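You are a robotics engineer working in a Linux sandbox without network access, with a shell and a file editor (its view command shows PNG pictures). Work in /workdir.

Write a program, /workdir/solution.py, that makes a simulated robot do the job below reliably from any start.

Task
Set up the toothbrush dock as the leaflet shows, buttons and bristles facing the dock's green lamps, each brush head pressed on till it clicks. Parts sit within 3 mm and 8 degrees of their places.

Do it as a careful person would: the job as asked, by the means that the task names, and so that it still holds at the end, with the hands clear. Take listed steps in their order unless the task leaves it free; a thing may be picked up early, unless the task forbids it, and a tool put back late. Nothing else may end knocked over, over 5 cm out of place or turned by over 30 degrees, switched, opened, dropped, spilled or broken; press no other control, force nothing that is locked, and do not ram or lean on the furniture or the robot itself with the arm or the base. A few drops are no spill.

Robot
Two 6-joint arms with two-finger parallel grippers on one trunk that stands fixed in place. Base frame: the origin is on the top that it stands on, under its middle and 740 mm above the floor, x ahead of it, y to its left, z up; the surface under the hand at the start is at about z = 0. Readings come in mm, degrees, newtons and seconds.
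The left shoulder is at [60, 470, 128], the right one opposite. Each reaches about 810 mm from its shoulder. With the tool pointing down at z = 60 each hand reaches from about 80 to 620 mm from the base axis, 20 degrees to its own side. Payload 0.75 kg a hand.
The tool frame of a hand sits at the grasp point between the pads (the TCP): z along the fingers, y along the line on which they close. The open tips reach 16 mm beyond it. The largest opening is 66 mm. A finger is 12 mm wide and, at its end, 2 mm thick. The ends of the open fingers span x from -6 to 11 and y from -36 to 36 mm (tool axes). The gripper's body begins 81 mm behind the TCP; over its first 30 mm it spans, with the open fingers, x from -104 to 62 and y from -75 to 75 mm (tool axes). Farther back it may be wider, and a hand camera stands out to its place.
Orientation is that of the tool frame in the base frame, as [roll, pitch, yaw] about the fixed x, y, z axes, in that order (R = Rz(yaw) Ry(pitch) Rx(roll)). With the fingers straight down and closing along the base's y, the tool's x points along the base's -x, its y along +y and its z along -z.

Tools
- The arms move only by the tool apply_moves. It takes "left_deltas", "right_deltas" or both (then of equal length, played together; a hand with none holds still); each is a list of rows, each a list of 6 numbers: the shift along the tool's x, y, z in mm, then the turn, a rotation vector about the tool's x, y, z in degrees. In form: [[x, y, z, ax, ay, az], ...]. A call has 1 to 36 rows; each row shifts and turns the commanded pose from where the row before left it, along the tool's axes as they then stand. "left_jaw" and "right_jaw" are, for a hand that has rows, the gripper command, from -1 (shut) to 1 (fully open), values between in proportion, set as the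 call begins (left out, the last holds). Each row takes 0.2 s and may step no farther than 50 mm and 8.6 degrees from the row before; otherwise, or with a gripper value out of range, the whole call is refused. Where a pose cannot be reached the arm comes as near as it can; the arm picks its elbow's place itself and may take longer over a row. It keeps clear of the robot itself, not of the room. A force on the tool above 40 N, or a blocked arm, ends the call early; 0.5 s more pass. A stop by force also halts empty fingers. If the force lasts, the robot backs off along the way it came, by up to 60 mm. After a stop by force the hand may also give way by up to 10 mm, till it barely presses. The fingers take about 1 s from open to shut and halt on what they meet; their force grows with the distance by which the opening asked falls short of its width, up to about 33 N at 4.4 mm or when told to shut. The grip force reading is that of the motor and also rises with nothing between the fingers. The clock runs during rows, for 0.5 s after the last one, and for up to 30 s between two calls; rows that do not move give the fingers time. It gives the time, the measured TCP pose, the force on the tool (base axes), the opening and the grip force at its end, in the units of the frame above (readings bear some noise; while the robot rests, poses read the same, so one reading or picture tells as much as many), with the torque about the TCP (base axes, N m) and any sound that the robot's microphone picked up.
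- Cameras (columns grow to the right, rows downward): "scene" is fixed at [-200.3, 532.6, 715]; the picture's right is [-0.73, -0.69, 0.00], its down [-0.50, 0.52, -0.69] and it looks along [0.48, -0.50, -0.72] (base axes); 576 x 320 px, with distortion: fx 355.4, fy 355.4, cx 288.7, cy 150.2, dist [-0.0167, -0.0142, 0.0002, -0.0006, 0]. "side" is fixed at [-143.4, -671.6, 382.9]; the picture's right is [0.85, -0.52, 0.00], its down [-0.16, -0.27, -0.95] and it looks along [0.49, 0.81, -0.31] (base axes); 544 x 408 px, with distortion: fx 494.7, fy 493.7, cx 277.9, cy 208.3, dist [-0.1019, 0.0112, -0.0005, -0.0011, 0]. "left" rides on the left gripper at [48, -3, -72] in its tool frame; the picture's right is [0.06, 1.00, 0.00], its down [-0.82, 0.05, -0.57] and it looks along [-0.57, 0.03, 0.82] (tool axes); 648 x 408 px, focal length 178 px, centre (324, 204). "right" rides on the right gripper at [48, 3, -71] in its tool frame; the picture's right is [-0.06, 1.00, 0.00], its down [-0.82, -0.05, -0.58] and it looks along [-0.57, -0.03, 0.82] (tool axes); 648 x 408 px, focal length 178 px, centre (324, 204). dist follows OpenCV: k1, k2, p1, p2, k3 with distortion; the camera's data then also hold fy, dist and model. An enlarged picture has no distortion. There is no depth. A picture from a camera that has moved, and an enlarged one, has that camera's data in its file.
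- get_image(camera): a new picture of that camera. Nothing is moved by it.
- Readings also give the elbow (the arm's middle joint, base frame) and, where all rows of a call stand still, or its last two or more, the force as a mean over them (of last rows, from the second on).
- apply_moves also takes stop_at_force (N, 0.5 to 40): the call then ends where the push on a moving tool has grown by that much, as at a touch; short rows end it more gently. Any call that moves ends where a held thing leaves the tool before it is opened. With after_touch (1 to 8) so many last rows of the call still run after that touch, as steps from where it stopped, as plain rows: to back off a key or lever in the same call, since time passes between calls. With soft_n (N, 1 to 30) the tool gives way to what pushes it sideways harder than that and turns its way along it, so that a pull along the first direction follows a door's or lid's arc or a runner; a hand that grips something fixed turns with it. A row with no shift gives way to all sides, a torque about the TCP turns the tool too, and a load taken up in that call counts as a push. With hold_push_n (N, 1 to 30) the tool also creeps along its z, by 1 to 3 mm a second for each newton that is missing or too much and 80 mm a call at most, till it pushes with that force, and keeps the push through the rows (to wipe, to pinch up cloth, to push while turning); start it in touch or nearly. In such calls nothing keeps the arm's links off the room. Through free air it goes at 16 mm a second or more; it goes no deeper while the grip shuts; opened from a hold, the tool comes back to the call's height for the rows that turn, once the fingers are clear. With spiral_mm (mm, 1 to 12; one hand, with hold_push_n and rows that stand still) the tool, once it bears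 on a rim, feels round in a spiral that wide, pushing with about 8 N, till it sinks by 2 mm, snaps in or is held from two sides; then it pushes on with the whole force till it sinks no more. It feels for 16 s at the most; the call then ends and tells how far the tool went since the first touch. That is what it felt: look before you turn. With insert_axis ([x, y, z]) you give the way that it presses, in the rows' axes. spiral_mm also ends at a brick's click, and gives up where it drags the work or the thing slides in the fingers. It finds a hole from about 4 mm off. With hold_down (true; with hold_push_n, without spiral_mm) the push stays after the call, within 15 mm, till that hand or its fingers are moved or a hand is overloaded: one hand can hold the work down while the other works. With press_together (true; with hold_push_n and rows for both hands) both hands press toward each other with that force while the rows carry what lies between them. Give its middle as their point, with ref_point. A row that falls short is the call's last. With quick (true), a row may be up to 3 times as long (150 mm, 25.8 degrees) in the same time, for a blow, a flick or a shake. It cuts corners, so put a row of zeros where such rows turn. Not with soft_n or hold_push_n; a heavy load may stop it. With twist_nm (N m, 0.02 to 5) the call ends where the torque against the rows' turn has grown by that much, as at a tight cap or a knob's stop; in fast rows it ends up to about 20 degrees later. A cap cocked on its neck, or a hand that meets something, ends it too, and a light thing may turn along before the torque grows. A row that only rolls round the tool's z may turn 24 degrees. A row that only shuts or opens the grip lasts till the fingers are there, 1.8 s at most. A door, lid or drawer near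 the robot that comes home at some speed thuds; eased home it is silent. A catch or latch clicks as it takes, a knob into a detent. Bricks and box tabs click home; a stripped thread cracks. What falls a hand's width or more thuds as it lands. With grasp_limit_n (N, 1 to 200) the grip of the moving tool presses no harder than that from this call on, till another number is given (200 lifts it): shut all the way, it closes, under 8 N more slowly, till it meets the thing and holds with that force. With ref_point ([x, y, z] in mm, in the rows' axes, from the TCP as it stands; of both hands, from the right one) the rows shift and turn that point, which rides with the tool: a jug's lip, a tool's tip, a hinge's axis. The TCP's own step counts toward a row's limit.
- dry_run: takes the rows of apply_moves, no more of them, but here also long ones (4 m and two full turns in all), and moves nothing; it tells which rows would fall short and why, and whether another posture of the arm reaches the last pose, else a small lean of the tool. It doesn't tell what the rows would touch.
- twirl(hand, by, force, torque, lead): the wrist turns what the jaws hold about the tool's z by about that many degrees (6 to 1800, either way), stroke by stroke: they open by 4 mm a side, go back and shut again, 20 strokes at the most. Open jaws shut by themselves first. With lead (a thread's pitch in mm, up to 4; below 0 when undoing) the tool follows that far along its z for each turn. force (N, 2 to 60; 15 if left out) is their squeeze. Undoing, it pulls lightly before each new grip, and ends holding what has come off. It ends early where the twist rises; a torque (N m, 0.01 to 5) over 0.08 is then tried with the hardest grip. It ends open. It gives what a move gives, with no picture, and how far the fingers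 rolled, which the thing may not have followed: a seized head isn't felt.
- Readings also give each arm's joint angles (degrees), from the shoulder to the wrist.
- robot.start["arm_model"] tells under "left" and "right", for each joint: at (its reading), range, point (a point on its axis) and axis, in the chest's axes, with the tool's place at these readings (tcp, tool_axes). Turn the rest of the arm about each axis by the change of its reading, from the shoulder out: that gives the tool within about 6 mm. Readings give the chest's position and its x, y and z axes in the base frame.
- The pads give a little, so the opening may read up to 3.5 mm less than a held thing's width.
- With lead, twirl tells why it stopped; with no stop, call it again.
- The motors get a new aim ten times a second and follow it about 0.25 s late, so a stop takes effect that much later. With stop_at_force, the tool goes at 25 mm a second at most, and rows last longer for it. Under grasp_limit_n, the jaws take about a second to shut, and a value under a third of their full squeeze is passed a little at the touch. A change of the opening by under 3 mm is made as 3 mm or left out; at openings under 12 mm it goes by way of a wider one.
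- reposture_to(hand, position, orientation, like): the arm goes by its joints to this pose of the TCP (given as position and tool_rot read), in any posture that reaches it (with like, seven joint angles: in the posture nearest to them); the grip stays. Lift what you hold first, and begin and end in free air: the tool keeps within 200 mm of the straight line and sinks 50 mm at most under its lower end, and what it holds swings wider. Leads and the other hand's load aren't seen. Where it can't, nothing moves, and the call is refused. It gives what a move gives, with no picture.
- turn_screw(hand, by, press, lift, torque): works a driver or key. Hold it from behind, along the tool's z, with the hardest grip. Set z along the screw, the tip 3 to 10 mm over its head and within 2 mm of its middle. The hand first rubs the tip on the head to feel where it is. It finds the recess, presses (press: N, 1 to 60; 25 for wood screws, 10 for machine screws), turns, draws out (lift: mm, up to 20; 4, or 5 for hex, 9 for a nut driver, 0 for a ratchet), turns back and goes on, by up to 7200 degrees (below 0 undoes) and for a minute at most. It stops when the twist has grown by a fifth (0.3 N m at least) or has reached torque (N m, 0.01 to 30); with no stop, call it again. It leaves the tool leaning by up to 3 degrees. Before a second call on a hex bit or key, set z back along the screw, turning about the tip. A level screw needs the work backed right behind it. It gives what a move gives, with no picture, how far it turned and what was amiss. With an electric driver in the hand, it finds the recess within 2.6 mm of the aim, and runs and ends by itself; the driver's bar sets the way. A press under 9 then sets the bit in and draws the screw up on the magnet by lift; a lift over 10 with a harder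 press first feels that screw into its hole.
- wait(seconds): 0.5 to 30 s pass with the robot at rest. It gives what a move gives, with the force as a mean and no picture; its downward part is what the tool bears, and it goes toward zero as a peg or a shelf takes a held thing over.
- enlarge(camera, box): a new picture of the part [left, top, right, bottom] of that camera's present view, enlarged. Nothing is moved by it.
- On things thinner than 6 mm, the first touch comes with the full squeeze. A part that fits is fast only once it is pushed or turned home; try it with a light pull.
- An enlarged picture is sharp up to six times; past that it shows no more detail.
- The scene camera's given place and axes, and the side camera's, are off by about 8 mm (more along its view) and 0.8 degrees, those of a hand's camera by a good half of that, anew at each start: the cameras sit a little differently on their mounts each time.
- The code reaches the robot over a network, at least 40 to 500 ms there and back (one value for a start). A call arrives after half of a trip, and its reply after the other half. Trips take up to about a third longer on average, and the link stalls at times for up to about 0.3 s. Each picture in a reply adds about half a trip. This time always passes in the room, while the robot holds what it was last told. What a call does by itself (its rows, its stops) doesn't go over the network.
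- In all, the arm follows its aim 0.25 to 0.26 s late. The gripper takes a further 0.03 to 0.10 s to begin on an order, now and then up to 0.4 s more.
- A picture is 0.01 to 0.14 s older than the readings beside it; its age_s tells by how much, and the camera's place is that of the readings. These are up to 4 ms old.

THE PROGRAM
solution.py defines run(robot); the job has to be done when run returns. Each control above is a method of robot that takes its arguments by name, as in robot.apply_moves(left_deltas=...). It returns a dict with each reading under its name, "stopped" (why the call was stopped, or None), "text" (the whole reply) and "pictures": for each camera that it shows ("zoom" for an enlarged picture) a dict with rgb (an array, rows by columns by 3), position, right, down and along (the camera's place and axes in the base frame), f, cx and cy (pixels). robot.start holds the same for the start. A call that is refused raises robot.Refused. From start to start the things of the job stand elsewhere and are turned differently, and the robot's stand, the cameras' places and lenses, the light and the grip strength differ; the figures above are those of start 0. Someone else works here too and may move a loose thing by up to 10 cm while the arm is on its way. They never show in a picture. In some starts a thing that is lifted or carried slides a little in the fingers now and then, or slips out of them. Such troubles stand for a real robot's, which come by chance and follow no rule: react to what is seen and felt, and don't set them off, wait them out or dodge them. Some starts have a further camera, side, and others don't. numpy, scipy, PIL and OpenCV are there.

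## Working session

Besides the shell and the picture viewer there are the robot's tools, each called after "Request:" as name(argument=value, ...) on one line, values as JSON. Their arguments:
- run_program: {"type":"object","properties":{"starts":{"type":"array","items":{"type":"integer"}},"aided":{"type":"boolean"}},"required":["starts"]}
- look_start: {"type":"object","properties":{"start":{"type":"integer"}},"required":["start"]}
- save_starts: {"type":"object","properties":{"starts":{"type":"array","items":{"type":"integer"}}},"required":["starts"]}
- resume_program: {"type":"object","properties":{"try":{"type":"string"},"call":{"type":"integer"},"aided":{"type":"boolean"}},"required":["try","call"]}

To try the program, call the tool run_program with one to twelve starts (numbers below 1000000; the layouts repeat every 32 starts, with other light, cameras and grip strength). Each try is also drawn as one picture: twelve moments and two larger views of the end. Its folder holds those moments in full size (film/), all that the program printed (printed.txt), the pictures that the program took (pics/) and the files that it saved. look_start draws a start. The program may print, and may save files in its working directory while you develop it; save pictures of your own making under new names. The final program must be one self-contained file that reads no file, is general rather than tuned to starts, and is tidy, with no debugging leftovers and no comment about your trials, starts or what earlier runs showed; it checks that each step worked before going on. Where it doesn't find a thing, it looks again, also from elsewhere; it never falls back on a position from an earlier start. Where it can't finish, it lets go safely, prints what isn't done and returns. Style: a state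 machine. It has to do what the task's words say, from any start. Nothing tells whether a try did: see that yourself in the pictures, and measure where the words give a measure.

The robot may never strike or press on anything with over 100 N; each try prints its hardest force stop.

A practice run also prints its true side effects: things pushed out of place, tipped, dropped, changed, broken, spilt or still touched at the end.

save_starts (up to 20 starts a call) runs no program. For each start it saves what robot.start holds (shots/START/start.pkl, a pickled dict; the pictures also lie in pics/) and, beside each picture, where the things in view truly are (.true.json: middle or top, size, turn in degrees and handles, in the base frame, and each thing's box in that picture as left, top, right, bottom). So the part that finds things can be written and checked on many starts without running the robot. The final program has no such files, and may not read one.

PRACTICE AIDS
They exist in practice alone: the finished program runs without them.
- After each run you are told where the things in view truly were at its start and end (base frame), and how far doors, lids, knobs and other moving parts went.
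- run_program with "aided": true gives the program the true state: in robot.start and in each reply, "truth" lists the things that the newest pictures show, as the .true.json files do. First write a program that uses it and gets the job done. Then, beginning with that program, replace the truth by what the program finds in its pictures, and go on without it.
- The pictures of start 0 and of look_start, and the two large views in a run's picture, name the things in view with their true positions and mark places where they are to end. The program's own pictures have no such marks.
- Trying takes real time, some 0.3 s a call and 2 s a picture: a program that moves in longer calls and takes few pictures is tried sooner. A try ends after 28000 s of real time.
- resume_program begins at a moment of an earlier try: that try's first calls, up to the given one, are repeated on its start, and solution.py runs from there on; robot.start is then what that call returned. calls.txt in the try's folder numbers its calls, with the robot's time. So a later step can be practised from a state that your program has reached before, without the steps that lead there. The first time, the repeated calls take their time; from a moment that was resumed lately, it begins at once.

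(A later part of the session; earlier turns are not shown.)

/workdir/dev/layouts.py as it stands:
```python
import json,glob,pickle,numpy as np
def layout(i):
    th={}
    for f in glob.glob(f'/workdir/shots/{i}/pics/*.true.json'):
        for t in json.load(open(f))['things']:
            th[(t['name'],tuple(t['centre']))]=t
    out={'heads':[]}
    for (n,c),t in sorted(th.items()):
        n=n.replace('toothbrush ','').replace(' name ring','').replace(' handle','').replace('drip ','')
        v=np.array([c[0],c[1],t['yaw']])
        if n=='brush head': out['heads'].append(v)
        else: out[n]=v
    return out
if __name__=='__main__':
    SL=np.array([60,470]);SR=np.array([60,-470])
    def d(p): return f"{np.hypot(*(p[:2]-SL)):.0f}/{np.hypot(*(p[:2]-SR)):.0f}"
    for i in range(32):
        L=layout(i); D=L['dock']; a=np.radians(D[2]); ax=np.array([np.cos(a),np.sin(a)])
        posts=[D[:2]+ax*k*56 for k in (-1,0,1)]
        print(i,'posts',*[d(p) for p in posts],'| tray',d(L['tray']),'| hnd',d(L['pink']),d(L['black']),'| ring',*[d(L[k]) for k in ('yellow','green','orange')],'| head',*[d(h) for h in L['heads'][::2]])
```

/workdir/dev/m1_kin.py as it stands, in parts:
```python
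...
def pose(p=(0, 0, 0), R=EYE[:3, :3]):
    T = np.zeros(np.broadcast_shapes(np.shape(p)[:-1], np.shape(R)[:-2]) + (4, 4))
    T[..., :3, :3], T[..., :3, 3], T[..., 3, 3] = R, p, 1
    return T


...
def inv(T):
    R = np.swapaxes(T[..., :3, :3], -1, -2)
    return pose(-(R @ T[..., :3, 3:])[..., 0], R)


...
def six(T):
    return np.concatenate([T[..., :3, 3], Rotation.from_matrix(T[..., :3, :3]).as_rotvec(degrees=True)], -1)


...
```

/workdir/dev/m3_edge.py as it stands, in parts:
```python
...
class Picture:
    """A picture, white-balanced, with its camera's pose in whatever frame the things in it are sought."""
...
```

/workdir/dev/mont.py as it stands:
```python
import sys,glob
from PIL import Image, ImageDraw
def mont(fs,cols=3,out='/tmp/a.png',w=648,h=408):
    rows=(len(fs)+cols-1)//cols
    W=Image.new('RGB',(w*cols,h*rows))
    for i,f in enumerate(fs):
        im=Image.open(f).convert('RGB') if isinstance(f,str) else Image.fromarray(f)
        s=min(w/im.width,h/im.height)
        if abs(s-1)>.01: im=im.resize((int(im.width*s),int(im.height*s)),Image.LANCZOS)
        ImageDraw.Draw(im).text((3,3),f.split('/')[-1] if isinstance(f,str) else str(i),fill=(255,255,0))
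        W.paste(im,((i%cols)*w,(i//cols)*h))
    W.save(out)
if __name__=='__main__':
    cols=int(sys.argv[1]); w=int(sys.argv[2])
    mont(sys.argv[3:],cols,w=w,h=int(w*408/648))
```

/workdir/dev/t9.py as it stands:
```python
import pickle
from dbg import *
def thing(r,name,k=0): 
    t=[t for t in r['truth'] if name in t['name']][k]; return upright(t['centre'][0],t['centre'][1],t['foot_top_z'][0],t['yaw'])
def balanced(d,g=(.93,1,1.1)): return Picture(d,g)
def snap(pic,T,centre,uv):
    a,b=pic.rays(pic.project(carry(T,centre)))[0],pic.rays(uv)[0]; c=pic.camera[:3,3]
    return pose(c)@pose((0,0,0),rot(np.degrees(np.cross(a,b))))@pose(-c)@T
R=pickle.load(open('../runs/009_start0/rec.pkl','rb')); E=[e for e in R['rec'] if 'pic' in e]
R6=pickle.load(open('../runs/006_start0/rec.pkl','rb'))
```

```bash
cd /workdir; python3 dev/mont.py 2 800 shots/0/pics/000_scene.png shots/0/pics/000_side.png shots/0/pics/000_left.png shots/0/pics/000_right.png; cd dev; python3 - <<'E'
from layouts import *
np.set_printoptions(precision=0,suppress=True,linewidth=250)
for i in range(32):
    L=layout(i)
    print(i,*[f"{k[:5]}={L[k].astype(int).tolist()}".replace(' ','') for k in ('dock','tray','handle block','peg board','yellow','green','orange','leaflet') if k in L])
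E
```

```text
0 dock=[295,64,-103] tray=[89,240,147] handl=[299,321,-95] pegb=[284,-152,-120] yello=[64,-146,52] green=[212,-292,86] orang=[105,-25,-150] leafl=[530,-45,-76]
1 dock=[246,70,93] tray=[56,225,126] handl=[389,386,-105] pegb=[279,-133,-90] yello=[61,54,-63] green=[223,-79,-164] orang=[272,-251,-157] leafl=[503,17,-97]
2 dock=[154,142,177] tray=[391,349,-89] handl=[212,318,-129] pegb=[316,-191,-130] yello=[212,6,-156] green=[115,-51,19] orang=[116,56,-103] leafl=[571,102,-88]
3 dock=[181,71,14] tray=[11,271,-168] handl=[231,339,-111] pegb=[195,-191,-90] yello=[-144,-42,60] green=[-80,76,158] orang=[1,-159,128]
4 dock=[324,74,155] tray=[100,141,-46] handl=[260,357,-111] pegb=[314,-192,-119] yello=[160,-152,-171] green=[208,-225,75] orang=[195,-38,86] leafl=[560,96,-91]
5 dock=[269,96,66] tray=[210,330,138] handl=[468,377,-93] pegb=[437,-81,-83] yello=[293,-273,-176] green=[442,-247,-142] orang=[366,-46,-106]
6 dock=[256,3,16] tray=[249,272,-95] handl=[500,156,-79] pegb=[463,-151,-59] yello=[159,-168,-117] green=[177,-230,160] orang=[283,-123,34] leafl=[675,14,-92]
7 dock=[389,145,44] tray=[157,138,138] handl=[393,421,-79] pegb=[337,-137,-85] yello=[300,14,113] green=[414,-297,58] orang=[490,-231,-38] leafl=[640,200,-88]
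8 dock=[234,188,-154] tray=[198,412,75] handl=[366,424,-99] pegb=[306,-173,-82] yello=[417,-68,10] green=[154,-14,-56] orang=[363,58,23] leafl=[560,135,-88]
9 dock=[280,88,-163] tray=[191,251,-20] handl=[225,458,-121] yello=[389,-245,-45] green=[234,-224,119] orang=[449,29,-147] leafl=[599,264,-93]
10 dock=[127,-212,-83] tray=[358,85,-121] handl=[425,316,-102] pegb=[391,-123,-87] yello=[217,-175,-28] green=[216,-244,-14] orang=[296,-163,91] leafl=[593,-34,-93]
11 dock=[354,120,102] tray=[226,398,-158] handl=[437,409,-105] pegb=[358,-104,-107] yello=[242,46,-36] green=[407,-262,-85] orang=[230,-96,0] leafl=[592,57,-82]
12 dock=[139,-116,-95] tray=[74,175,169] handl=[366,153,-82] pegb=[239,-164,-95] yello=[412,-16,-175] green=[279,89,65] orang=[136,-275,-174] leafl=[547,44,-91]
13 dock=[226,-66,-53] tray=[352,526,-15] handl=[445,258,-65] pegb=[506,-98,-90] yello=[575,-236,92] green=[422,122,-45] orang=[409,-87,67] leafl=[662,67,-89]
14 dock=[173,139,128] tray=[226,358,-68] handl=[386,350,-114] pegb=[255,-149,-86] yello=[415,125,113] green=[365,50,-96] orang=[360,2,-59] leafl=[590,138,-85]
15 dock=[186,90,13] tray=[397,287,82] handl=[497,168,-100] pegb=[296,-174,-83] yello=[181,-218,-108] green=[403,-230,80] orang=[425,-6,-107] leafl=[672,-70,-88]
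16 dock=[505,56,90] tray=[190,-148,-19] handl=[360,160,-118] pegb=[501,-232,-70] yello=[304,-311,120] green=[337,-51,133] orang=[206,-405,128] leafl=[671,-139,-91]
17 dock=[110,126,-178] tray=[-102,254,-151] handl=[262,337,-55] pegb=[250,-188,-97] yello=[-37,-207,-47] green=[69,-271,-16] orang=[185,-43,-167] leafl=[472,92,-91]
18 dock=[222,119,-89] tray=[15,205,-32] handl=[360,274,-84] pegb=[180,-188,-82] yello=[60,-53,87] green=[275,-120,55] orang=[341,102,132] leafl=[537,17,-91]
19 dock=[227,47,29] tray=[200,257,102] handl=[464,150,-90] pegb=[505,-270,-96] yello=[453,-149,100] green=[299,-277,-163] orang=[413,6,-112] leafl=[676,-20,-89]
20 dock=[365,177,-21] tray=[222,404,-132] handl=[404,415,-110] yello=[143,9,-139] green=[365,27,-90] orang=[276,30,11]
21 dock=[292,87,-179] tray=[73,240,-28] handl=[321,333,-124] pegb=[341,-101,-85] yello=[107,8,-6] green=[135,70,-31] orang=[170,-95,-150] leafl=[514,100,-90]
22 dock=[125,156,-179] tray=[276,421,-123] handl=[407,210,-77] pegb=[278,-144,-113] yello=[442,-100,170] green=[130,-5,-154] orang=[440,11,99] leafl=[607,88,-96]
23 dock=[236,2,-58] tray=[161,226,96] handl=[434,48,-81] yello=[58,-275,-76] green=[292,-180,-33] orang=[458,-156,45] leafl=[621,18,-81]
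24 dock=[299,146,-125] tray=[245,376,-44] handl=[459,366,-76] pegb=[301,-162,-69] yello=[389,-64,141] green=[187,-256,-73] orang=[498,-271,-154] leafl=[655,156,-83]
25 dock=[166,84,75] tray=[-10,246,109] handl=[308,358,-60] pegb=[173,-154,-72] yello=[71,-90,-170] green=[409,-209,-96] orang=[295,-23,167] leafl=[550,158,-90]
26 dock=[344,154,138] tray=[241,369,120] handl=[452,419,-89] pegb=[326,-122,-128] yello=[136,-57,-154] green=[197,-13,-162] orang=[170,147,-146] leafl=[584,62,-92]
27 dock=[237,59,-173] tray=[154,220,-155] handl=[367,413,-93] pegb=[311,-130,-96] yello=[-28,-248,176] green=[217,-250,50] orang=[263,-273,102] leafl=[498,39,-82]
28 dock=[272,106,67] tray=[296,397,47] handl=[481,242,-80] pegb=[312,-159,-77] yello=[486,-82,-111] green=[433,109,173] orang=[103,-61,123] leafl=[660,38,-87]
29 dock=[342,126,-65] tray=[152,44,126] handl=[278,421,-118] pegb=[277,-188,-81] yello=[397,-150,53] green=[316,-37,-114] orang=[150,-179,-131] leafl=[559,123,-86]
30 dock=[180,195,-63] tray=[225,448,79] handl=[489,336,-79] pegb=[454,-84,-115] yello=[315,-86,97] green=[248,-25,-117] orang=[588,-155,-179] leafl=[653,132,-91]
31 dock=[342,122,93] tray=[183,251,75] handl=[371,352,-117] pegb=[296,-83,-62] yello=[449,140,163] green=[132,130,-18] orang=[464,-161,-124] leafl=[606,153,-94]
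```

View /tmp/a.png

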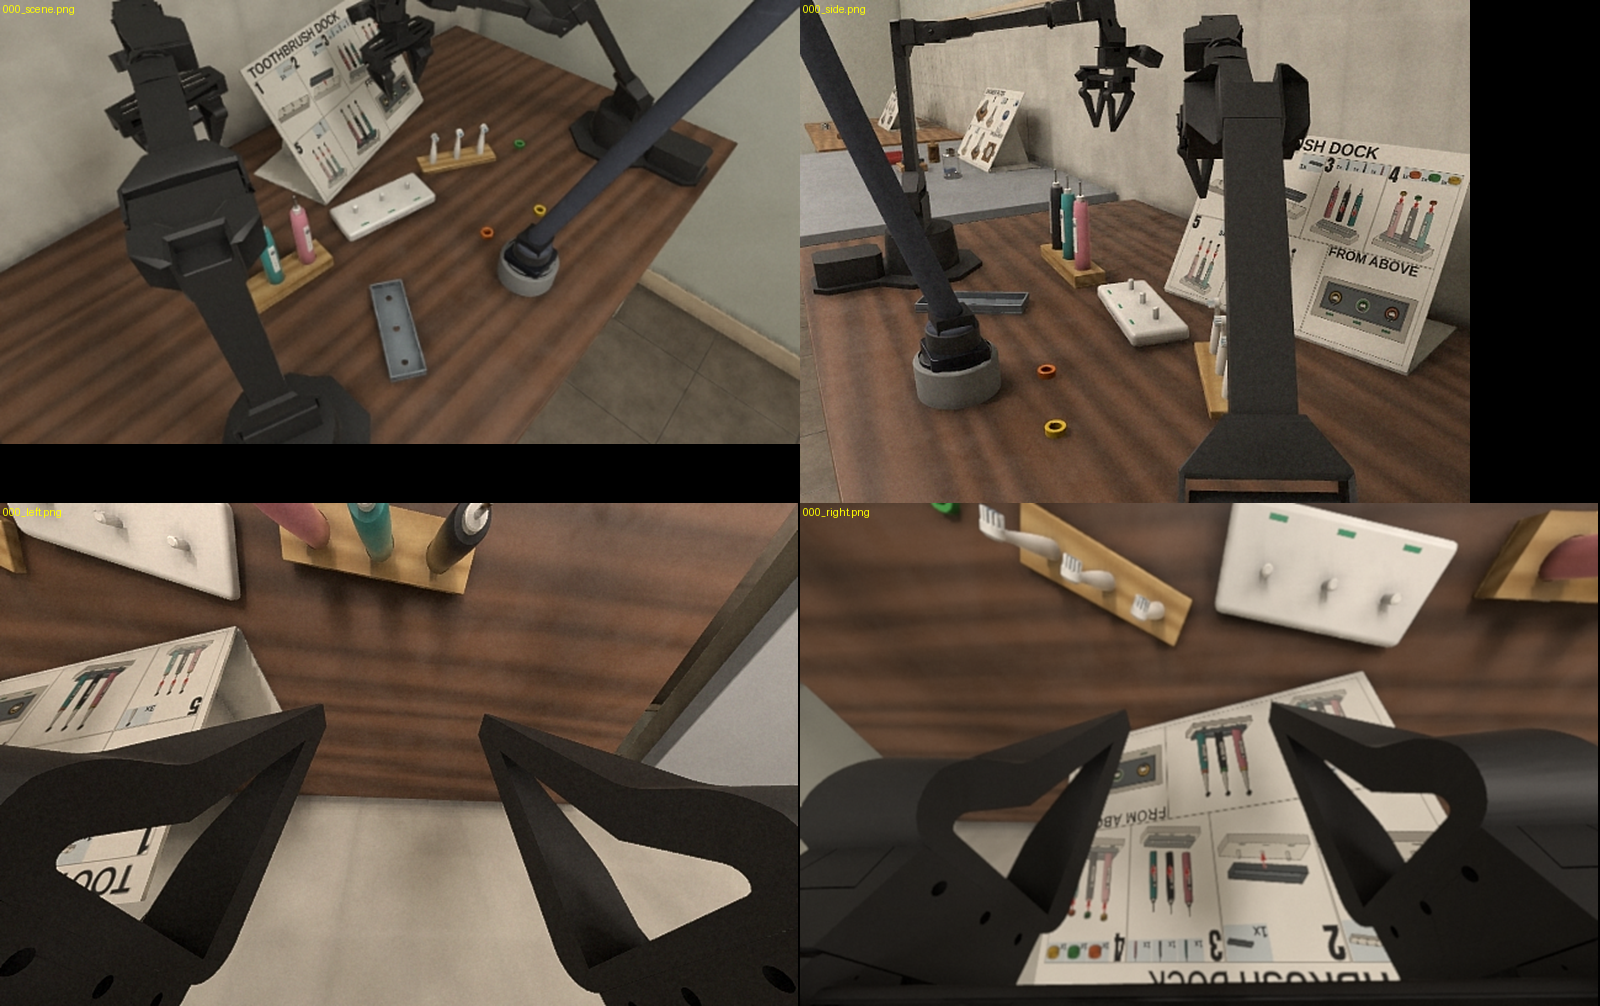

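```bash
cd /workdir/dev; cat t6.py t10.py t11.py; python3 - <<'E'
import pickle,numpy as np
from m1_kin import *
np.set_printoptions(precision=2,suppress=True,linewidth=200)
s=pickle.load(open('../shots/0/start.pkl','rb'))
print([ (j['range']) for j in s['arm_model']['left']['joints']] if 'joints' in s['arm_model']['left'] else s['arm_model']['left'])
print(s.keys()); print({k:v for k,v in s['pictures']['left'].items() if k!='rgb'})
for i in range(0,32,4):
    s=pickle.load(open(f'../shots/{i}/start.pkl','rb')); o=[]
    for h in('left','right'):
        p=s['pictures'][h]; T=pose(s[h+'_position'],Rotation.from_euler('xyz',s[h+'_tool_rot'],degrees=True).as_matrix())
        o.append(six(inv(T)@pose(p['position'],np.column_stack([p['right'],p['down'],p['along']]))))
    print(i,*o,p['f'],p['rgb'].shape,s['pictures']['scene']['rgb'].shape,np.round(s['pictures']['scene']['position']),s['chest position'])
E
```

```text
import pickle,time
from dbg import *
import m3_edge
NOM={'left':step_of([47.4,-2.8,-72.4,-28.08,-26.45,83.63]),'right':step_of([47.4,2.9,-70.8,-26.86,-28.54,90.22])}
def finger(s,w,xa=6,xb=-6,t=1.2,sx=.35,sy=.55,bx=0.,by=.05,g=0.):
    S=Shape(); A=np.array([xa,s*(w/2+g),16]);B=np.array([xb,s*(w/2+g),16]);A2=A+[0,s*t,0]
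    up=np.array([sx,s*sy,-1]); back=np.array([bx,s*by,-1])
    S.line(A2+up*1,A2+up*22,(1,0,-.3),(0,s,1),BLACK,.7,marking=True)
    S.line(A+[-.7,0,0],B+[.7,0,0],(0,-s*.3,-1),(0,-s,1),BLACK,.4,marking=True)
    S.line(B+back*1,B+back*40,(1,0,0),(-.3,-s,0),BLACK,1.2,marking=True)
    return S
def both(w,**p):
    S=finger(1,w,**p); S.edges=np.vstack([S.edges,finger(-1,w,**p).edges]); return S
cams=[]
for st in(19,6):
    R=pickle.load(open(f'../runs/007_start{st}/rec.pkl','rb'))
    for h in('left','right'):
        ps=[]
        for e in R['rec']:
            if e['tag']=='finger' and e['cam']==h and e['box'] is not None and e['r'][h+'_gripper_width']>5:
                p=Picture(e['pic']); p.camera=NOM[h]; p.w=e['r'][h+'_gripper_width']; ps.append(p)
        cams.append(dict(h=h,pics=ps,x=np.zeros(6)))
names=['xa','t','sx','sy','bx','by','g']; p=dict(xa=6,t=1.2,sx=.35,sy=.55,bx=0.,by=.05,g=0.)
for c in cams:
    f=fit_pose(c['pics'][:1],both(66,**p),EYE,spread_of(4,4,4,.3,.3,.3)); c['x']=six(f.T); print(c['x'],f.share,[q.w for q in c['pics']])
for reach in(25,15,8,4,3):
    E=[]
    for i,c in enumerate(cams):
        for pic in c['pics']:
            S=both(pic.w,**p); T=step_of(c['x']); uv,n,st,J=sight_lines(pic,S,T)
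            off,m=find_edges(pic,uv,n,st,reach); ok=m[:,0]>.3
            allp=pic.project(carry(T,S.edges[:,:3])); idx=np.linalg.norm(uv[:,None]-allp[None],axis=2).argmin(1)
            E.append((i,pic,idx[ok],(uv+n*off[:,:1])[ok],n[ok],len(S.edges)))
    def res(x):
        pp=dict(zip(names,x[:len(names)])); r=[]
        for i,pic,idx,e,n,N in E:
            S=both(pic.w,**pp); P=S.edges[np.minimum((idx*len(S.edges)/N).round().astype(int),len(S.edges)-1)]; T=step_of(x[len(names)+6*i:][:6])
            a=pic.project(carry(T,P[:,:3])); t=unit(pic.project(carry(T,P[:,:3]+.1*P[:,3:6]))-a); r.append((e-a)[:,0]*t[:,1]-(e-a)[:,1]*t[:,0])
        X=x[len(names):].reshape(-1,6)
        return np.r_[np.concatenate(r),(X/[4,4,4,.1,.1,.1]).ravel()*.5]
    s=least_squares(res,np.r_[[p[n] for n in names],np.ravel([c['x'] for c in cams])],loss='cauchy',f_scale=reach/4,max_nfev=10)
    p=dict(zip(names,s.x)); 
    for i,c in enumerate(cams): c['x']=s.x[len(names)+6*i:][:6]
    print(reach,np.median(abs(s.fun)).round(2),len(s.fun),{k:round(float(v),3) for k,v in p.items()})
for c in cams: print(c['h'],c['x'])
X={'left':[],'right':[]}
for i in range(32):
    s=pickle.load(open(f'../shots/{i}/start.pkl','rb'))
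    for h in X:
        q=Picture(s['pictures'][h]); q.camera=NOM[h]; f=fit_pose([q],both(66,**p),EYE,spread_of(4,4,4,.5,.5,.5))
        if f.share>.7: X[h].append(six(f.T))
for h in X: print(h,len(X[h]),np.mean(X[h],0),np.std(X[h],0))
mont([draw(q,[(both(q.w,**p),step_of(c['x']))]) for c in cams[:1] for q in c['pics']],2)
from t9 import *
ACROSS=rot((90,0,0))
def head(r0=6.8,r1=7.5,r2=7.4,r3=6.6,r4=5.2,r5=3.7,r6=3.1,r7=3.0,rc=6.5,rb=4.5,yb=3.,y1=1.2,y2=-4.,yt=-11.5,rt=5.9,zc=69.5):
    s=Shape().turned([(r0,0),(r1,5),(r2,13),(r3,23),(r4,34),(r5,46),(r6,55),(r7,64)],WHITE,2,24)
    F=pose((0,0,zc),ACROSS)
    s.turned([(rb,-yb),(rc,-y1),(rc,-y2)],WHITE,1.3,24,F); s.turned([(rt,-y2),(rt,-yt)],WHITE,1.3,24,F)
    return s
uvs={4:(247,84),5:(252,221),6:(275,89),7:(264,132),8:(287,191),9:(296,123),10:(273,178)}
H=thing(R['start'],'brush head',2)@pose((0,2,0)); print(H[:3,3])
obs=[]
for k,uv in uvs.items():
    pic=balanced(E[k]['pic']); T=snap(pic,H,(0,-2,69.5),np.array(uv)/.75)
    f=fit_pose([pic],head(),T,spread_of(2,2,5,2,2,4)); obs.append(dict(pics=[pic],T=f.T,T0=T,cov=spread_of(3,3,6,2,2,3)))
p=dict(r0=6.8,r1=7.5,r2=7.4,r3=6.6,r4=5.2,r5=3.7,r6=3.1,r7=3.0,rc=6.5,rb=4.5,yb=3.,y1=1.2,y2=-4.,yt=-11.5,rt=5.9,zc=69.5)
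N=[n for n in p if n not in('zc',)]
p=refine_shape(head,p,N,obs,iters=4,reach=6,sig={n:.5 for n in N})
p=refine_shape(head,p,N,obs,iters=3,reach=3,sig={n:.5 for n in N})
for o in obs: print(six(inv(H)@o['T']),o['fit'].share)
ims=[draw(o['pics'][0],[(head(**p),o['T'])])[:,150:500] for o in obs[:4]]
def ring(R=11.5,h=9,f=.5,r=6.8,c=.7):
    s=Shape().turned([(R-f,0),(R,f),(R,h-f),(R-f,h)],GREEN,2,40)
    s.circle(r+c,h-c,(0,1),(-1,0),GREEN,32,c); return s
G=thing(R['start'],'green'); obs=[]
for k,uv in{0:(281,170),1:(294,128),2:(222,102),3:(296,152)}.items():
    pic=balanced(E[k]['pic']); T=snap(pic,G,(0,0,9),np.array(uv)/.75)
    f=fit_pose([pic],ring(),T,spread_of(2,2,8,2,2,1)); obs.append(dict(pics=[pic],T=f.T,T0=T,cov=spread_of(3,3,8,3,3,1)))
p=refine_shape(ring,dict(R=11.5,h=9,f=.5,r=6.8,c=.7),['r'],obs,iters=4,reach=6)
for o in obs: print(six(inv(G)@o['T']),o['fit'].share)
ims+=[draw(o['pics'][0],[(ring(**p),o['T'])])[:,150:500] for o in obs[:4]]
mont(ims,4,w=440,h=510)
from t9 import *
P0=dict(r0=12.,r1=13.,r2=13.6,r3=13.8,r4=13.5,r5=12.9,r6=12.1,zs=140.,fs=1.5,rc=6.2,zc=150.,fc=1.,rs=2.,pw=5.5,py=15.,p0=55.,p1=112.,bz=98.,br=4.2)
def handle(col=PINK,r0=0,r1=0,r2=0,r3=0,r4=0,r5=0,r6=0,zs=0,fs=0,rc=0,zc=0,fc=0,rs=0,pw=0,py=0,p0=0,p1=0,bz=0,br=0):
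    s=Shape().turned([(r0,0),(r1,4),(r2,30),(r3,60),(r4,90),(r5,115),(r6,zs-fs),(r6-fs,zs)],col,2.5,32)
    s.turned([(rc,zs),(rc,zc-fc),(rc-fc,zc)],WHITE,1.7,24).turned([(rs,zc),(rs,174.4),(rs-.6,175)],STEEL,1.7,12)
    s.box((2*pw,5,p1-p0),np.array([0,2.5-py,(p0+p1)/2]),WHITE,1.9,.8)
    s.circle(br,py+.6,(0,1),(1,0),BUTTON,16,marking=True,frame=pose((0,0,bz),rot((90,0,0))))
    return s
H=upright(293,256,5,-81); obs=[]
# montage pixel of the collar top
for k,uv,dz in((14,(334,118),0),(16,(379,278),0),(21,(327,186),0),(24,(333,335),0),(28,(340,382),75)):
    pic=balanced(R6[k]['pic']); T=snap(pic,shifted(H,(0,0,dz)),(0,0,150),np.array(uv))
    f=fit_pose([pic],handle(**P0),T@pose((0,0,150)) @pose((0,0,-150)),spread_of(6,6,6,2.5,2.5,4),rounds=7); obs.append(dict(pics=[pic],T=f.T,T0=T,cov=spread_of(8,8,8,3,3,4),k=k))
for k,uv in((18,(346,240)),(30,(337,263))):
    pic=balanced(R6[k]['pic']); T=snap(pic,shifted(H,(0,0,0 if k==18 else 75)),(0,0,19 if k==18 else 0),np.array(uv))
    f=fit_pose([pic],handle(**P0),T,spread_of(3,3,3,2.5,2.5,4),rounds=7); obs.append(dict(pics=[pic],T=f.T,T0=T,cov=spread_of(8,8,8,3,3,4),k=k))
mont([draw(o['pics'][0],[(handle(**P0),o['T'])]) for o in obs],3)
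pickle.dump(obs,open('/tmp/hobs.pkl','wb'))
{'at': [20.43, 0.26, 0.0, 82.19, 0.02, 98.46, 20.3], 'range': [[-175.0, 175.0], [-104.0, 70.0], [0.0, 0.0], [2.0, 178.0], [-175.0, 175.0], [-105.0, 126.0], [-175.0, 175.0]], 'point': [[60.0, 470.0, -48.0], [60.0, 470.0, 0.0], [60.0, 470.0, 0.0], [117.1, 448.7, 299.8], [302.9, 379.5, 326.0], [395.8, 344.9, 339.2], [394.2, 345.5, 234.4]], 'axis': [[0.0, 0.0, -1.0], [0.3491, 0.9371, 0.0], [0.0, 0.0, 0.0], [0.3491, 0.9371, 0.0], [-0.929, 0.346, -0.1314], [0.3491, 0.9371, -0.0003], [0.0151, -0.0053, 0.9999]], 'slides': [False, False, False, False, False, False, False], 'tcp': [392.8, 346.0, 139.5], 'tool_axes': [[-0.9999, 0.0015, 0.0143], [0.0015, 1.0, 0.0052], [-0.0143, 0.0053, -0.9999]]}
dict_keys(['stopped', 'text', 't', 'left_position', 'left_tool_rot', 'left_force', 'left_moment', 'left_gripper_width', 'left_grip_force', 'left_joint angles', 'left_elbow', 'right_position', 'right_tool_rot', 'right_force', 'right_moment', 'right_gripper_width', 'right_grip_force', 'right_joint angles', 'right_elbow', 'chest position', 'chest axes', 'pictures', 'arm_model'])
{'position': array([346.1, 342.7, 340.7]), 'right': array([-0.06,  1.  ,  0.01]), 'down': array([0.83, 0.04, 0.56]), 'along': array([ 0.56,  0.04, -0.83]), 'f': 178.4, 'cx': 324.0, 'cy': 204.0, 'age_s': 0.026}
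0 [ 47.61  -3.2  -72.66 -28.02 -26.39  83.62] [ 47.02   2.65 -70.76 -26.84 -28.53  90.22] 178.4 (408, 648, 3) (320, 576, 3) [-200.  533.  715.] [0.1, -0.0, 128.1]
4 [ 47.92  -2.72 -72.55 -28.11 -26.46  83.61] [ 47.81   3.06 -70.76 -26.92 -28.55  90.21] 178.4 (408, 648, 3) (320, 576, 3) [-234. -492.  830.] [-0.0, -0.0, 128.0]
8 [ 47.8   -2.76 -72.63 -28.06 -26.46  83.73] [ 48.19   2.85 -70.74 -26.88 -28.53  90.33] 178.4 (408, 648, 3) (320, 576, 3) [-176. -419.  927.] [0.1, 0.0, 128.0]
12 [ 47.8   -2.38 -72.8  -28.06 -26.46  83.69] [ 48.43   2.78 -70.94 -26.93 -28.6   90.2 ] 178.4 (408, 648, 3) (320, 576, 3) [-239. -521.  701.] [0.1, 0.1, 128.1]
16 [ 47.15  -2.88 -72.45 -28.12 -26.49  83.57] [ 45.27   3.07 -68.44 -26.85 -28.56  90.18] 178.4 (408, 648, 3) (320, 576, 3) [-86. -29. 650.] [0.1, -0.1, 128.1]
20 [ 47.31  -2.61 -72.54 -28.08 -26.52  83.55] [ 47.51   3.36 -70.87 -26.81 -28.63  90.18] 178.4 (408, 648, 3) (320, 576, 3) [-582.  996. 1292.] [-0.0, -0.1, 128.0]
24 [ 47.71  -2.7  -72.46 -28.   -26.42  83.69] [ 48.21   3.25 -71.34 -26.79 -28.58  90.25] 178.4 (408, 648, 3) (320, 576, 3) [ 549. -500.  823.] [-0.0, 0.0, 128.1]
28 [ 47.63  -3.32 -72.83 -28.13 -26.48  83.58] [ 48.03   2.26 -70.94 -26.86 -28.61  90.18] 178.4 (408, 648, 3) (320, 576, 3) [-253.  625. 1113.] [-0.0, -0.0, 128.1]
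```

```bash
cd /workdir/dev; cat t5.py; python3 - <<'E'
import pickle,numpy as np
from m3_edge import *
np.set_printoptions(precision=2,suppress=True,linewidth=200)
def read(r,h): return pose(r[h+'_position'],Rotation.from_euler('xyz',r[h+'_tool_rot'],degrees=True).as_matrix())
for run in ('007_start19','007_start6','007_start15','009_start0'):
    R=pickle.load(open(f'../runs/{run}/rec.pkl','rb'))
    for h in('left','right'):
      for z in (0,1):
        X=[six(inv(read(e['r'],h))@Picture(e['pic']).given) for e in R['rec'] if 'pic' in e and e['cam']==h and (e['box'] is not None)==z]
        if len(X)>1: print(run,h,z,len(X),np.mean(X,0),np.std(X,0))
R=pickle.load(open(f'../runs/009_start0/rec.pkl','rb'))
e=[e for e in R['rec'] if 'pic' in e]
print({k:v for k,v in e[0]['pic'].items() if k!='rgb'}); print(e[0]['r'])
E
sed -n 1,12p ../runs/009_start0/calls.txt | cut -c1-300
```

```text
import pickle,time
from dbg import *
data=pickle.load(open('/tmp/kin.pkl','rb'))
def grav(h,q):
    T,pts,ax=chain(h,q)
    ms=[(0.8,(pts[1]+pts[2])/2,2),(0.7,(pts[2]+pts[3])/2+0,3),(0.9,carry(T,(5,0,-115)),6)]
    tau=np.zeros(6)
    for m,c,n in ms: tau[:n]+=(np.cross(c-pts[:n],[0,0,-9.81*m])*ax[:n]).sum(1)/1000
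    return tau
def model(h,d,x,mode):
    q=d['q']; dq=x[:6].copy()
    if 'g' in mode: dq[1:5]+=x[12:16]*grav(h,q)[1:5]
    if 'b' in mode: dq+=x[16:22]*np.clip((d['cmd']-q)/.2,-1,1)
    if 's' in mode: dq+=x[22:28]*np.radians(q)
    if 'h' in mode: dq+=x[28:34]*np.sin(np.radians(q))+x[34:40]*np.cos(np.radians(q))
    T=fk(h,q+dq)@step_of(x[6:12])
    if 'B' in mode: T=pose(SHOULDER[h])@step_of(x[40:46])@pose(-SHOULDER[h])@T
    return T
sig=np.r_[[3]*6,[4]*3,[1]*3,[2]*4,[.5]*6,[1]*6,[1]*12,[3]*3,[1]*3,.3,.3,.3]
for k,ds in data.items():
  for mode in('','g','gb','gs','gh','gB','gbsB'):
    def res(x,raw=False):
        D=ds[0]['D']@upright(x[46],x[47],0,x[48]); r=[]
        for d in ds:
            e=six(inv(model(k[1],d,x,mode))@D@inv(d['Z']))
            e2=six(inv(d['Z'])@inv(model(k[1],d,x,mode))@D)
            r.append(e if raw else e2/np.array([.5,.5,.7,.15,.15,.1]))
        return np.array(r) if raw else np.r_[np.ravel(r),x/sig]
    x=least_squares(res,np.zeros(49),max_nfev=8).x
    print(k,mode,'tool rms',res(x,True).std(0),'dock',(res(x)[:-49].reshape(-1,6)*[.5,.5,.7,.15,.15,.1]).std(0))
    if mode in('g','gbsB'): print('     off',x[:6],'mount',x[6:12],'g',x[12:16],*(('b',x[16:22],'s',x[22:28],'B',x[40:46]) if mode!='g' else ()))
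007_start19 left 0 3 [ 47.56  -2.67 -72.22 -28.15 -26.44  83.64] [0.07 0.08 0.03 0.02 0.03 0.01]
007_start19 left 1 33 [ 47.39  -2.84 -72.28 -28.1  -26.43  83.67] [0.3  0.19 0.21 0.09 0.09 0.04]
007_start19 right 0 3 [ 47.21   3.53 -71.11 -26.93 -28.57  90.24] [0.18 0.04 0.17 0.02 0.04 0.03]
007_start19 right 1 33 [ 47.46   2.93 -71.01 -26.88 -28.53  90.2 ] [0.27 0.35 0.2  0.07 0.08 0.04]
007_start6 left 0 3 [ 47.34  -2.41 -72.65 -28.06 -26.59  83.65] [0.24 0.05 0.05 0.02 0.03 0.01]
007_start6 left 1 33 [ 47.28  -2.81 -72.51 -28.09 -26.5   83.68] [0.47 0.29 0.24 0.1  0.08 0.07]
007_start6 right 0 3 [ 47.24   3.45 -70.66 -26.94 -28.65  90.23] [0.05 0.06 0.   0.03 0.04 0.01]
007_start6 right 1 33 [ 47.35   2.94 -70.85 -26.88 -28.56  90.21] [0.35 0.47 0.19 0.09 0.09 0.04]
1 1.1 s apply_moves
2 2.8 s apply_moves
3 4.9 s apply_moves
4 7.2 s apply_moves
5 9.1 s apply_moves
6 9.3 s enlarge
7 11.2 s apply_moves
8 13.5 s apply_moves
9 15.8 s apply_moves
10 16.1 s enlarge
11 18.4 s apply_moves
12 21.6 s apply_movesTraceback (most recent call last):
  File "<stdin>", line 6, in <module>
FileNotFoundError: [Errno 2] No such file or directory: '../runs/007_start15/rec.pkl'
```

```bash
cd /workdir/dev; python3 - <<'E'
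import pickle,numpy as np
from m3_edge import *
np.set_printoptions(precision=2,suppress=True,linewidth=200)
def read(r,h): return pose(r[h+'_position'],Rotation.from_euler('xyz',r[h+'_tool_rot'],degrees=True).as_matrix())
for run in ('009_start0','006_start0'):
    R=pickle.load(open(f'../runs/{run}/rec.pkl','rb'))
    for h in('left','right'):
      for z in (0,1):
        X=[six(inv(read(e['r'],h))@Picture(e['pic']).given) for e in R['rec'] if 'pic' in e and e['cam']==h and (e['box'] is not None)==z]
        if len(X)>1: print(run,h,z,len(X),np.mean(X,0),np.std(X,0))
R=pickle.load(open(f'../runs/009_start0/rec.pkl','rb'))
e=[e for e in R['rec'] if 'pic' in e]
np.set_printoptions(precision=6)
print({k:v for k,v in e[0]['pic'].items() if k!='rgb'}); print(e[0]['r'])
E
python3 t5.py 2>&1 | grep -A1 "gbsB\| g " | grep off | cut -c1-200; cat t4.py; cat e4.py; sed -n 1,60p ../runs/008_start0/log.txt | cut -c1-200
```

```text
009_start0 left 1 5 [ 47.51  -2.82 -72.27 -28.1  -26.43  83.64] [0.32 0.13 0.38 0.06 0.05 0.02]
009_start0 right 1 11 [ 47.24   2.67 -70.88 -26.85 -28.52  90.24] [0.34 0.38 0.37 0.07 0.06 0.05]
import pickle,time
from dbg import *
obs=pickle.load(open('/tmp/obs.pkl','rb'))
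def read(r,h): return pose(r[h+'_position'],Rotation.from_euler('xyz',r[h+'_tool_rot'],degrees=True).as_matrix())
M={h:[] for h in('left','right')}
for i in range(32):
    s=pickle.load(open(f'../shots/{i}/start.pkl','rb'))
    for h in M: M[h].append(six(inv(read(s,h))@Picture(s['pictures'][h]).given))
for h in M: print(h,np.mean(M[h],0).round(3).tolist(),np.std(M[h],0)); M[h]=step_of(np.mean(M[h],0))
data={}
for o in obs:
    if o['fit'].share<.9: continue
    h=o['h']; C=o['pics'][0].given; Tr=C@inv(M[h]); q=ik(h,Tr)
    data.setdefault((o['st'],h),[]).append(dict(q=q,Tr=Tr,Z=inv(Tr)@o['T'],D=o['D'],info=o['fit'].info,cmd=o['e']['cmd'][h]))
pickle.dump(data,open('/tmp/kin.pkl','wb'))
for k in [(19,'left'),(6,'right')]:
    print(k)
    for d in data[k][::2]:
        Tt=d['D']@inv(d['Z']); print(d['q'].round(0),'dp',Tt[:3,3]-d['Tr'][:3,3],'dR',rotvec(Tt@inv(d['Tr'])),'dq',ik(k[1],Tt)-d['q'])
def run(robot):
    p=P(robot)
    p.go('left',[350,360,300],tool_down(180)); p.go('right',[280,-150,260],tool_down(180))
    p.go('left',[200,400,300],tool_down(180))
    def look(h,X,head,tilt,dist,box,tag,ang=22):
        R=tool_down(head,tilt); d=R@np.array([-np.sin(np.radians(ang)),0,np.cos(np.radians(ang))])
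        cam=np.array(X)-d*dist; pos=cam-R@[48,0,-72]
        q=ik(h,pose(pos,R))
        if joint_room(q)<0: log('skip',tag,head,tilt,q); return
        T=fk(h,p.cmd[h]); p.go(h,[*T[:2,3],max(T[2,3],190)],T[:3,:3]) if T[2,3]<180 and joint_room(ik(h,pose([*T[:2,3],190],T[:3,:3])))>0 else None
        qq=ik(h,pose([*pos[:2],max(pos[2],190)],R))
        if joint_room(qq)>0: p.goq(h,qq)
        p.goq(h,q,hold=1); p.zoom(h,box,pad=10,tag=tag)
    ring=np.array([212,-292,4]); B=ring+corners(30,30,-4,6)
    for head,tilt,dist in((-130,0,130),(180,0,120),(90,0,150),(50,30,130),(50,45,140),(10,45,140)):
        look('right',ring,head,tilt,dist,B,'ring',ang=15)
    hd=np.array([255,-199,50]); B=hd+corners(25,25,-40,40)
    for head,tilt,dist in((60,45,190),(55,65,200),(20,50,190),(100,50,190),(150,0,190),(-120,0,190),(180,20,190),(-170,-15,190)):
        look('right',hd,head,tilt,dist,B,'head',ang=15)
    p.go('right',[250,-300,250],tool_down(180))
    tr=thing(robot.start,'tray'); B=carry(tr,corners(172,56,0,16))
    for head,tilt,dist in((-123,0,180),(57,0,160),(-90,35,200),(-33,0,200),(147,0,170)):
        look('left',tr[:3,3]+[0,0,8],head,tilt,dist,B,'tray',ang=10)
    for h,pos in(('left',[220,130,230]),('right',[330,-100,200])):
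        p.go(h,pos,tool_down(180)); q=p.cmd[h].copy()
        for k in [.2]*6+[-.2]*12+[.1]*12:
            q=q+k; p.goq(h,q,tag='step')
        q=q+2; p.goq(h,q,tag='big')
        for w in(.5,1,2,4,8):
            r=robot.wait(seconds=w); log('wait',r['t'],ik(h,read(r,h))-q)
        q=q-2; p.goq(h,q,tag='big')
        for w in(.5,1,2,4,8):
            r=robot.wait(seconds=w); log('wait',r['t'],ik(h,read(r,h))-q)
        p.go(h,[200,np.sign(SHOULDER[h][1])*350,300],tool_down(180))
    p.save()
 l 1.1 q [-20.41   1.44  74.43   0.   104.99 -20.31] err [-0.04 -0.65  0.91  0.01 -0.58 -0.04] F [-2.4, 0.6, -2.3] 66.0 Traceback (most recent call last):
  File "<stdin>", line 9, in <module>
TypeError: list indices must be integers or slices, not str
```

```bash
cd /workdir/dev; python3 - <<'E'
import pickle,numpy as np
from m3_edge import *
R=pickle.load(open(f'../runs/009_start0/rec.pkl','rb'))
e=[e for e in R['rec'] if 'pic' in e]
np.set_printoptions(precision=6)
print({k:v for k,v in e[0]['pic'].items() if k!='rgb'}); print(e[0]['r'])
E
grep -n "wait\|big\|step" ../runs/009_start0/log.txt | cut -c1-150 | sed -n '1,12p;31,42p'; ls /tmp/*.pkl; sed -i 's/^from dbg import \*/from dbg import */' t5.py; python3 t5.py 2>&1 | tail -5
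```

```text
{'position': array([ 188.4, -314.7,  131.4]), 'right': array([-0.7238,  0.69  ,  0.0024]), 'down': array([0.5591, 0.5844, 0.5882]), 'along': array([ 0.4044,  0.427 , -0.8087]), 'f': 813.5, 'cx': 336.1, 'cy': 539.3, 'age_s': 0.021}
{'stopped': None, 'text': "t: 9.1\nleft_position: [201.4, 398.4, 300.7]\nleft_tool_rot: [-179.9, 0.5, 179.8]\nleft_force: [1.5, -0.9, 0.9]\nleft_moment: [-0.03, -0.08, -0.02]\nleft_gripper_width: 66.0\nleft_grip_force: 0.1\nleft_joint angles: [27.0, -35.9, 0.0, 107.6, -0.1, 107.9, 26.8]\nleft_elbow: [-54.2, 527.8, 406.0]\nright_position: [221.7, -279.1, 61.3]\nright_tool_rot: [-180.0, 1.0, -130.1]\nright_force: [1.2, 0.4, 1.1]\nright_moment: [-0.03, 0.07, -0.02]\nright_gripper_width: 66.0\nright_grip_force: 0.1\nright_joint angles: [49.7, -10.9, 0.0, 136.1, 0.1, 53.9, -0.2]\nright_elbow: [60.9, -469.0, 433.9]\nright joints allow a turn about the tool's z of: [170.0, -170.0]\nchest position: [0.1, -0.0, 128.1]\nchest axes: [[1.0, 0.0, 0.0], [0.0, 1.0, 0.0], [0.0, 0.0, 1.0]]", 't': 9.1, 'left_position': [201.4, 398.4, 300.7], 'left_tool_rot': [-179.9, 0.5, 179.8], 'left_force': [1.5, -0.9, 0.9], 'left_moment': [-0.03, -0.08, -0.02], 'left_gripper_width': 66.0, 'left_grip_force': 0.1, 'left_joint angles': [27.0, -35.9, 0.0, 107.6, -0.1, 107.9, 26.8], 'left_elbow': [-54.2, 527.8, 406.0], 'right_position': [221.7, -279.1, 61.3], 'right_tool_rot': [-180.0, 1.0, -130.1], 'right_force': [1.2, 0.4, 1.1], 'right_moment': [-0.03, 0.07, -0.02], 'right_gripper_width': 66.0, 'right_grip_force': 0.1, 'right_joint angles': [49.7, -10.9, 0.0, 136.1, 0.1, 53.9, -0.2], 'right_elbow': [60.9, -469.0, 433.9], "right joints allow a turn about the tool's z of": [170.0, -170.0], 'chest position': [0.1, -0.0, 128.1], 'chest axes': [[1.0, 0.0, 0.0], [0.0, 1.0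, 0.0], [0.0, 0.0, 1.0]], 'truth': [{'name': 'toothbrush dock', 'centre': [295.0, 64.0, 21.0], 'size': [200.0, 85.0, 42.0], 'yaw': -103.0, 'tilt': 0, 'foot_top_z': [0.0, 42.0]}, {'name': 'drip tray', 'centre': [89.0, 240.0, 8.0], 'size': [172.0, 56.0, 16.0], 'yaw': 147.0, 'tilt': 0, 'foot_top_z': [0.0, 16.0]}, {'name': 'pink toothbrush handle', 'centre': [293.0, 256.0, 93.0], 'size': [28.0, 28.0, 175.0], 'yaw': -81.0, 'tilt': 0, 'foot_top_z': [5.0, 180.0]}, {'name': 'yellow name ring', 'centre': [64.0, -146.0, 5.0], 'size': [23.0, 23.0, 9.0], 'yaw': 52.0, 'tilt': 0, 'foot_top_z': [0.0, 9.0]}, {'name': 'black toothbrush handle', 'centre': [305.0, 386.0, 93.0], 'size': [28.0, 28.0, 175.0], 'yaw': -117.0, 'tilt': 0, 'foot_top_z': [5.0, 180.0]}, {'name': 'green name ring', 'centre': [212.0, -292.0, 5.0], 'size': [23.0, 23.0, 9.0], 'yaw': 86.0, 'tilt': 0, 'foot_top_z': [0.0, 9.0]}, {'name': 'teal toothbrush handle', 'centre': [299.0, 321.0, 93.0], 'size': [28.0, 28.0, 175.0], 'yaw': -87.0, 'tilt': 0, 'foot_top_z': [5.0, 180.0]}, {'name': 'orange name ring', 'centre': [105.0, -25.0, 5.0], 'size': [23.0, 23.0, 9.0], 'yaw': -150.0, 'tilt': 0, 'foot_top_z': [0.0, 9.0]}, {'name': 'brush head', 'centre': [309.0, -103.0, 50.0], 'size': [15.0, 19.0, 76.0], 'yaw': -120.0, 'tilt': 0, 'foot_top_z': [12.0, 88.0]}, {'name': 'brush head', 'centre': [282.0, -151.0, 50.0], 'size': [15.0, 19.0, 76.0], 'yaw': -120.0, 'tilt': 0, 'foot_top_z': [12.0, 88.0]}, {'name': 'brush head', 'centre': [255.0, -199.0, 50.0], 'size': [15.0, 19.0, 76.0], 'yaw': -120.0, 'tilt': 0, 'foot_top_z': [12.0, 88.0]}, {'name': 'peg board', 'centre': [284.0, -152.0, 14.0], 'size': [170.0, 50.0, 28.0], 'yaw': -120.0, 'tilt': 0, 'foot_top_z': [0.0, 28.0]}, {'name': 'handle block', 'centre': [299.0, 321.0, 12.0], 'size': [200.0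, 56.0, 24.0], 'yaw': -95.0, 'tilt': 0, 'foot_top_z': [0.0, 24.0]}, {'name': 'leaflet', 'centre': [530.0, -45.0, 133.0], 'size': [420.0, 193.0, 265.0], 'yaw': -76.0, 'tilt': 0, 'foot_top_z': [0.0, 265.0]}]}
67:step l 113.8 q [-64.6    3.32  86.05   0.2   91.23 -64.6 ] err [-0.23 -0.08 -0.22 -0.52 -0.04  0.06] F [-0.5, 1.8, -0.9] 66.0 
68:step l 114.8 q [-64.4    3.52  86.25   0.4   91.43 -64.4 ] err [-0.21  0.13 -0.41 -0.33  0.38  0.1 ] F [-1.6, 2.3, -0.8] 66.0 
69:step l 115.8 q [-64.2    3.72  86.45   0.6   91.63 -64.2 ] err [-0.16 -0.03 -0.61 -0.39  0.19  0.05] F [0.5, -0.2, 0.5] 66.0 
70:step l 116.8 q [-64.     3.92  86.65   0.8   91.83 -64.  ] err [-0.27 -0.13 -0.74 -0.28 -0.01 -0.06] F [0.5, -0.3, 0.9] 66.0 
71:step l 117.7 q [-63.8    4.12  86.85   1.    92.03 -63.8 ] err [-0.32 -0.01 -0.98 -0.35  0.23 -0.1 ] F [-0.1, -0.3, 0.9] 66.0 
72:step l 118.6 q [-63.6    4.32  87.05   1.2   92.23 -63.6 ] err [-0.32 -0.01 -0.92 -0.24  0.43 -0.19] F [-0.3, -0.8, -0.2] 66.0 
73:step l 119.5 q [-63.8    4.12  86.85   1.    92.03 -63.8 ] err [ 0.03  0.21 -0.68 -0.34  0.6   0.16] F [0.0, 0.9, 0.3] 66.0 
74:step l 120.5 q [-64.     3.92  86.65   0.8   91.83 -64.  ] err [-0.03  0.41 -0.52 -0.2   0.54  0.1 ] F [-0.5, -1.0, 0.5] 66.0 
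75:step l 121.4 q [-64.2    3.72  86.45   0.6   91.63 -64.2 ] err [-0.12  0.67 -0.36 -0.01  0.72  0.01] F [0.2, 1.6, 0.1] 66.0 
76:step l 122.3 q [-64.4    3.52  86.25   0.4   91.43 -64.4 ] err [-0.05  0.84 -0.17 -0.04  0.73  0.08] F [0.4, 0.3, -0.3] 66.0 
77:step l 123.3 q [-64.6    3.32  86.05   0.2   91.23 -64.6 ] err [-0.1   1.01  0.07 -0.02  0.55  0.11] F [-0.4, -0.3, 0.5] 66.0 
78:step l 124.3 q [-64.8    3.12  85.85   0.    91.03 -64.8 ] err [-0.17  1.18 -0.08  0.09  0.73  0.14] F [-0.3, 0.3, -0.3] 66.0 
97:big l 143.2 q [-62.8    5.12  87.85   2.    93.03 -62.8 ] err [-0.2  -0.16 -0.89 -0.66  0.09 -0.14] F [0.6, -0.4, 1.7] 66.0 
98:wait 144.4 [-0.23 -0.11 -0.85 -0.48  0.13 -0.17]
99:wait 146.1 [-0.21 -0.06 -0.83 -0.53  0.2  -0.14]
100:wait 148.9 [-0.27  0.03 -0.85 -0.44  0.31 -0.2 ]
101:wait 153.6 [-0.21  0.04 -0.75 -0.48  0.33 -0.13]
102:wait 162.3 [-0.17  0.1  -0.6  -0.47  0.34 -0.09]
103:big l 163.5 q [-64.8    3.12  85.85   0.    91.03 -64.8 ] err [-0.03  1.29 -0.14 -0.08  0.77  0.39] F [-0.1, -0.1, -0.8] 66.0 
104:wait 164.7 [-0.03  1.27 -0.21 -0.34  0.77  0.37]
105:wait 166.4 [-0.06  1.22 -0.24 -0.3   0.72  0.35]
106:wait 169.2 [ 0.02  1.18 -0.37 -0.38  0.7   0.43]
107:wait 173.9 [-0.01  1.03 -0.38 -0.38  0.63  0.39]
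108:wait 182.6 [-0.05  0.92 -0.6  -0.33  0.61  0.35]
/tmp/hobs.pkl
/tmp/kin.pkl
/tmp/obs.pkl
/tmp/sc.pkl
Traceback (most recent call last):
  File "/workdir/dev/t5.py", line 29, in <module>
    x=least_squares(res,np.zeros(49),max_nfev=8).x
      ^^^^^^^^^^^^^
NameError: name 'least_squares' is not defined
```

```bash
cd /workdir/dev; sed -i '1a from scipy.optimize import least_squares' t5.py; sed -i "s/for mode in('','g','gb','gs','gh','gB','gbsB')/for mode in('gB',)/; s/if mode in('g','gbsB')/if 1/" t5.py; time python3 t5.py 2>&1 | cut -c1-330; grep -n "err" ../runs/010_start0/log.txt | cut -c1-140 | sed -n '1,30p'
```

```text
(19, 'left') gB tool rms [0.82 0.61 0.55 0.1  0.13 0.05] dock [0.15 0.24 0.35 0.16 0.06 0.05]
     off [ 0.15  0.28  0.39 -0.8  -1.66 -0.  ] mount [ 2.35 -0.59 -3.8   0.14  0.13 -0.  ] g [-0.01  0.02 -0.09 -0.18] b [-0.  0. -0.  0. -0.  0.] s [-0. -0.  0.  0.  0.  0.] B [-3.94  1.72 -4.5  -0.21 -0.66  0.02]
(19, 'right') gB tool rms [0.56 0.5  0.48 0.09 0.06 0.02] dock [0.25 0.44 0.32 0.09 0.06 0.04]
     off [-1.06  0.2  -0.72  2.87  2.81 -1.1 ] mount [-5.35 -5.79  1.54  0.26  0.29 -0.12] g [ 0.01  0.07  0.09 -0.31] b [ 0.  0. -0. -0. -0. -0.] s [ 0.  0. -0. -0.  0. -0.] B [ 3.64 -1.78 -1.56  0.1   0.02 -0.12]
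(6, 'left') gB tool rms [0.61 0.59 0.51 0.09 0.09 0.04] dock [0.18 0.32 0.32 0.12 0.04 0.05]
     off [-0.35 -0.48  0.5   1.13 -1.18 -1.96] mount [ 7.09  3.5  -5.39 -0.01  0.39 -0.22] g [ 0.   -0.06  0.14  0.11] b [ 0. -0.  0. -0. -0.  0.] s [-0. -0.  0. -0. -0.  0.] B [-3.   -0.86 -4.41 -0.22  0.32 -0.04]
(6, 'right') gB tool rms [1.02 0.74 0.52 0.14 0.18 0.04] dock [0.22 0.34 0.41 0.21 0.09 0.06]
     off [ 0.84 -0.04  0.17 -1.34 -1.93 -0.33] mount [-5.76  3.47  4.21 -0.21  0.01 -0.04] g [ 0.   -0.09 -0.03 -0.02] b [ 0.  0.  0.  0. -0.  0.] s [ 0.  0. -0. -0. -0.  0.] B [-4.17 -0.84 -1.41 -0.26  0.1   0.09]
1: l 1.1 q [-20.77  -7.93  85.15   0.   102.78 -20.77] err [-0.04  0.81 -0.52  0.1  -0.26  0.08] F [2.5, -1.2, 1.2] 66.0 
2: r 2.8 q [55.49  6.08 76.32  0.   97.6  55.49] err [ 0.24  0.65 -0.41  0.02  0.26  0.04] F [2.3, 3.0, 0.9] 66.0 
3: r 6.3 q [  0.   -21.71 101.93   0.    99.78   0.  ] err [-0.8   0.43  0.1   0.81 -0.52 -0.47] F [1.0, -0.7, 0.9] 66.0 
4: l 7.8 q [  0.   -16.16  97.15   0.    99.01   0.  ] err [-0.22  0.5  -0.26 -0.1   0.06 -0.34] F [2.7, -0.7, 1.4] 66.0 
9: l 13.1 q [-57.03  16.85  65.13   0.    98.02 -57.03] err [-0.33  0.12  0.17  0.49  0.46  0.04] F [-2.5, 3.2, -1.9] 66.0 
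real	0m21.368s
user	0m24.053s
sys	0m0.019s
```

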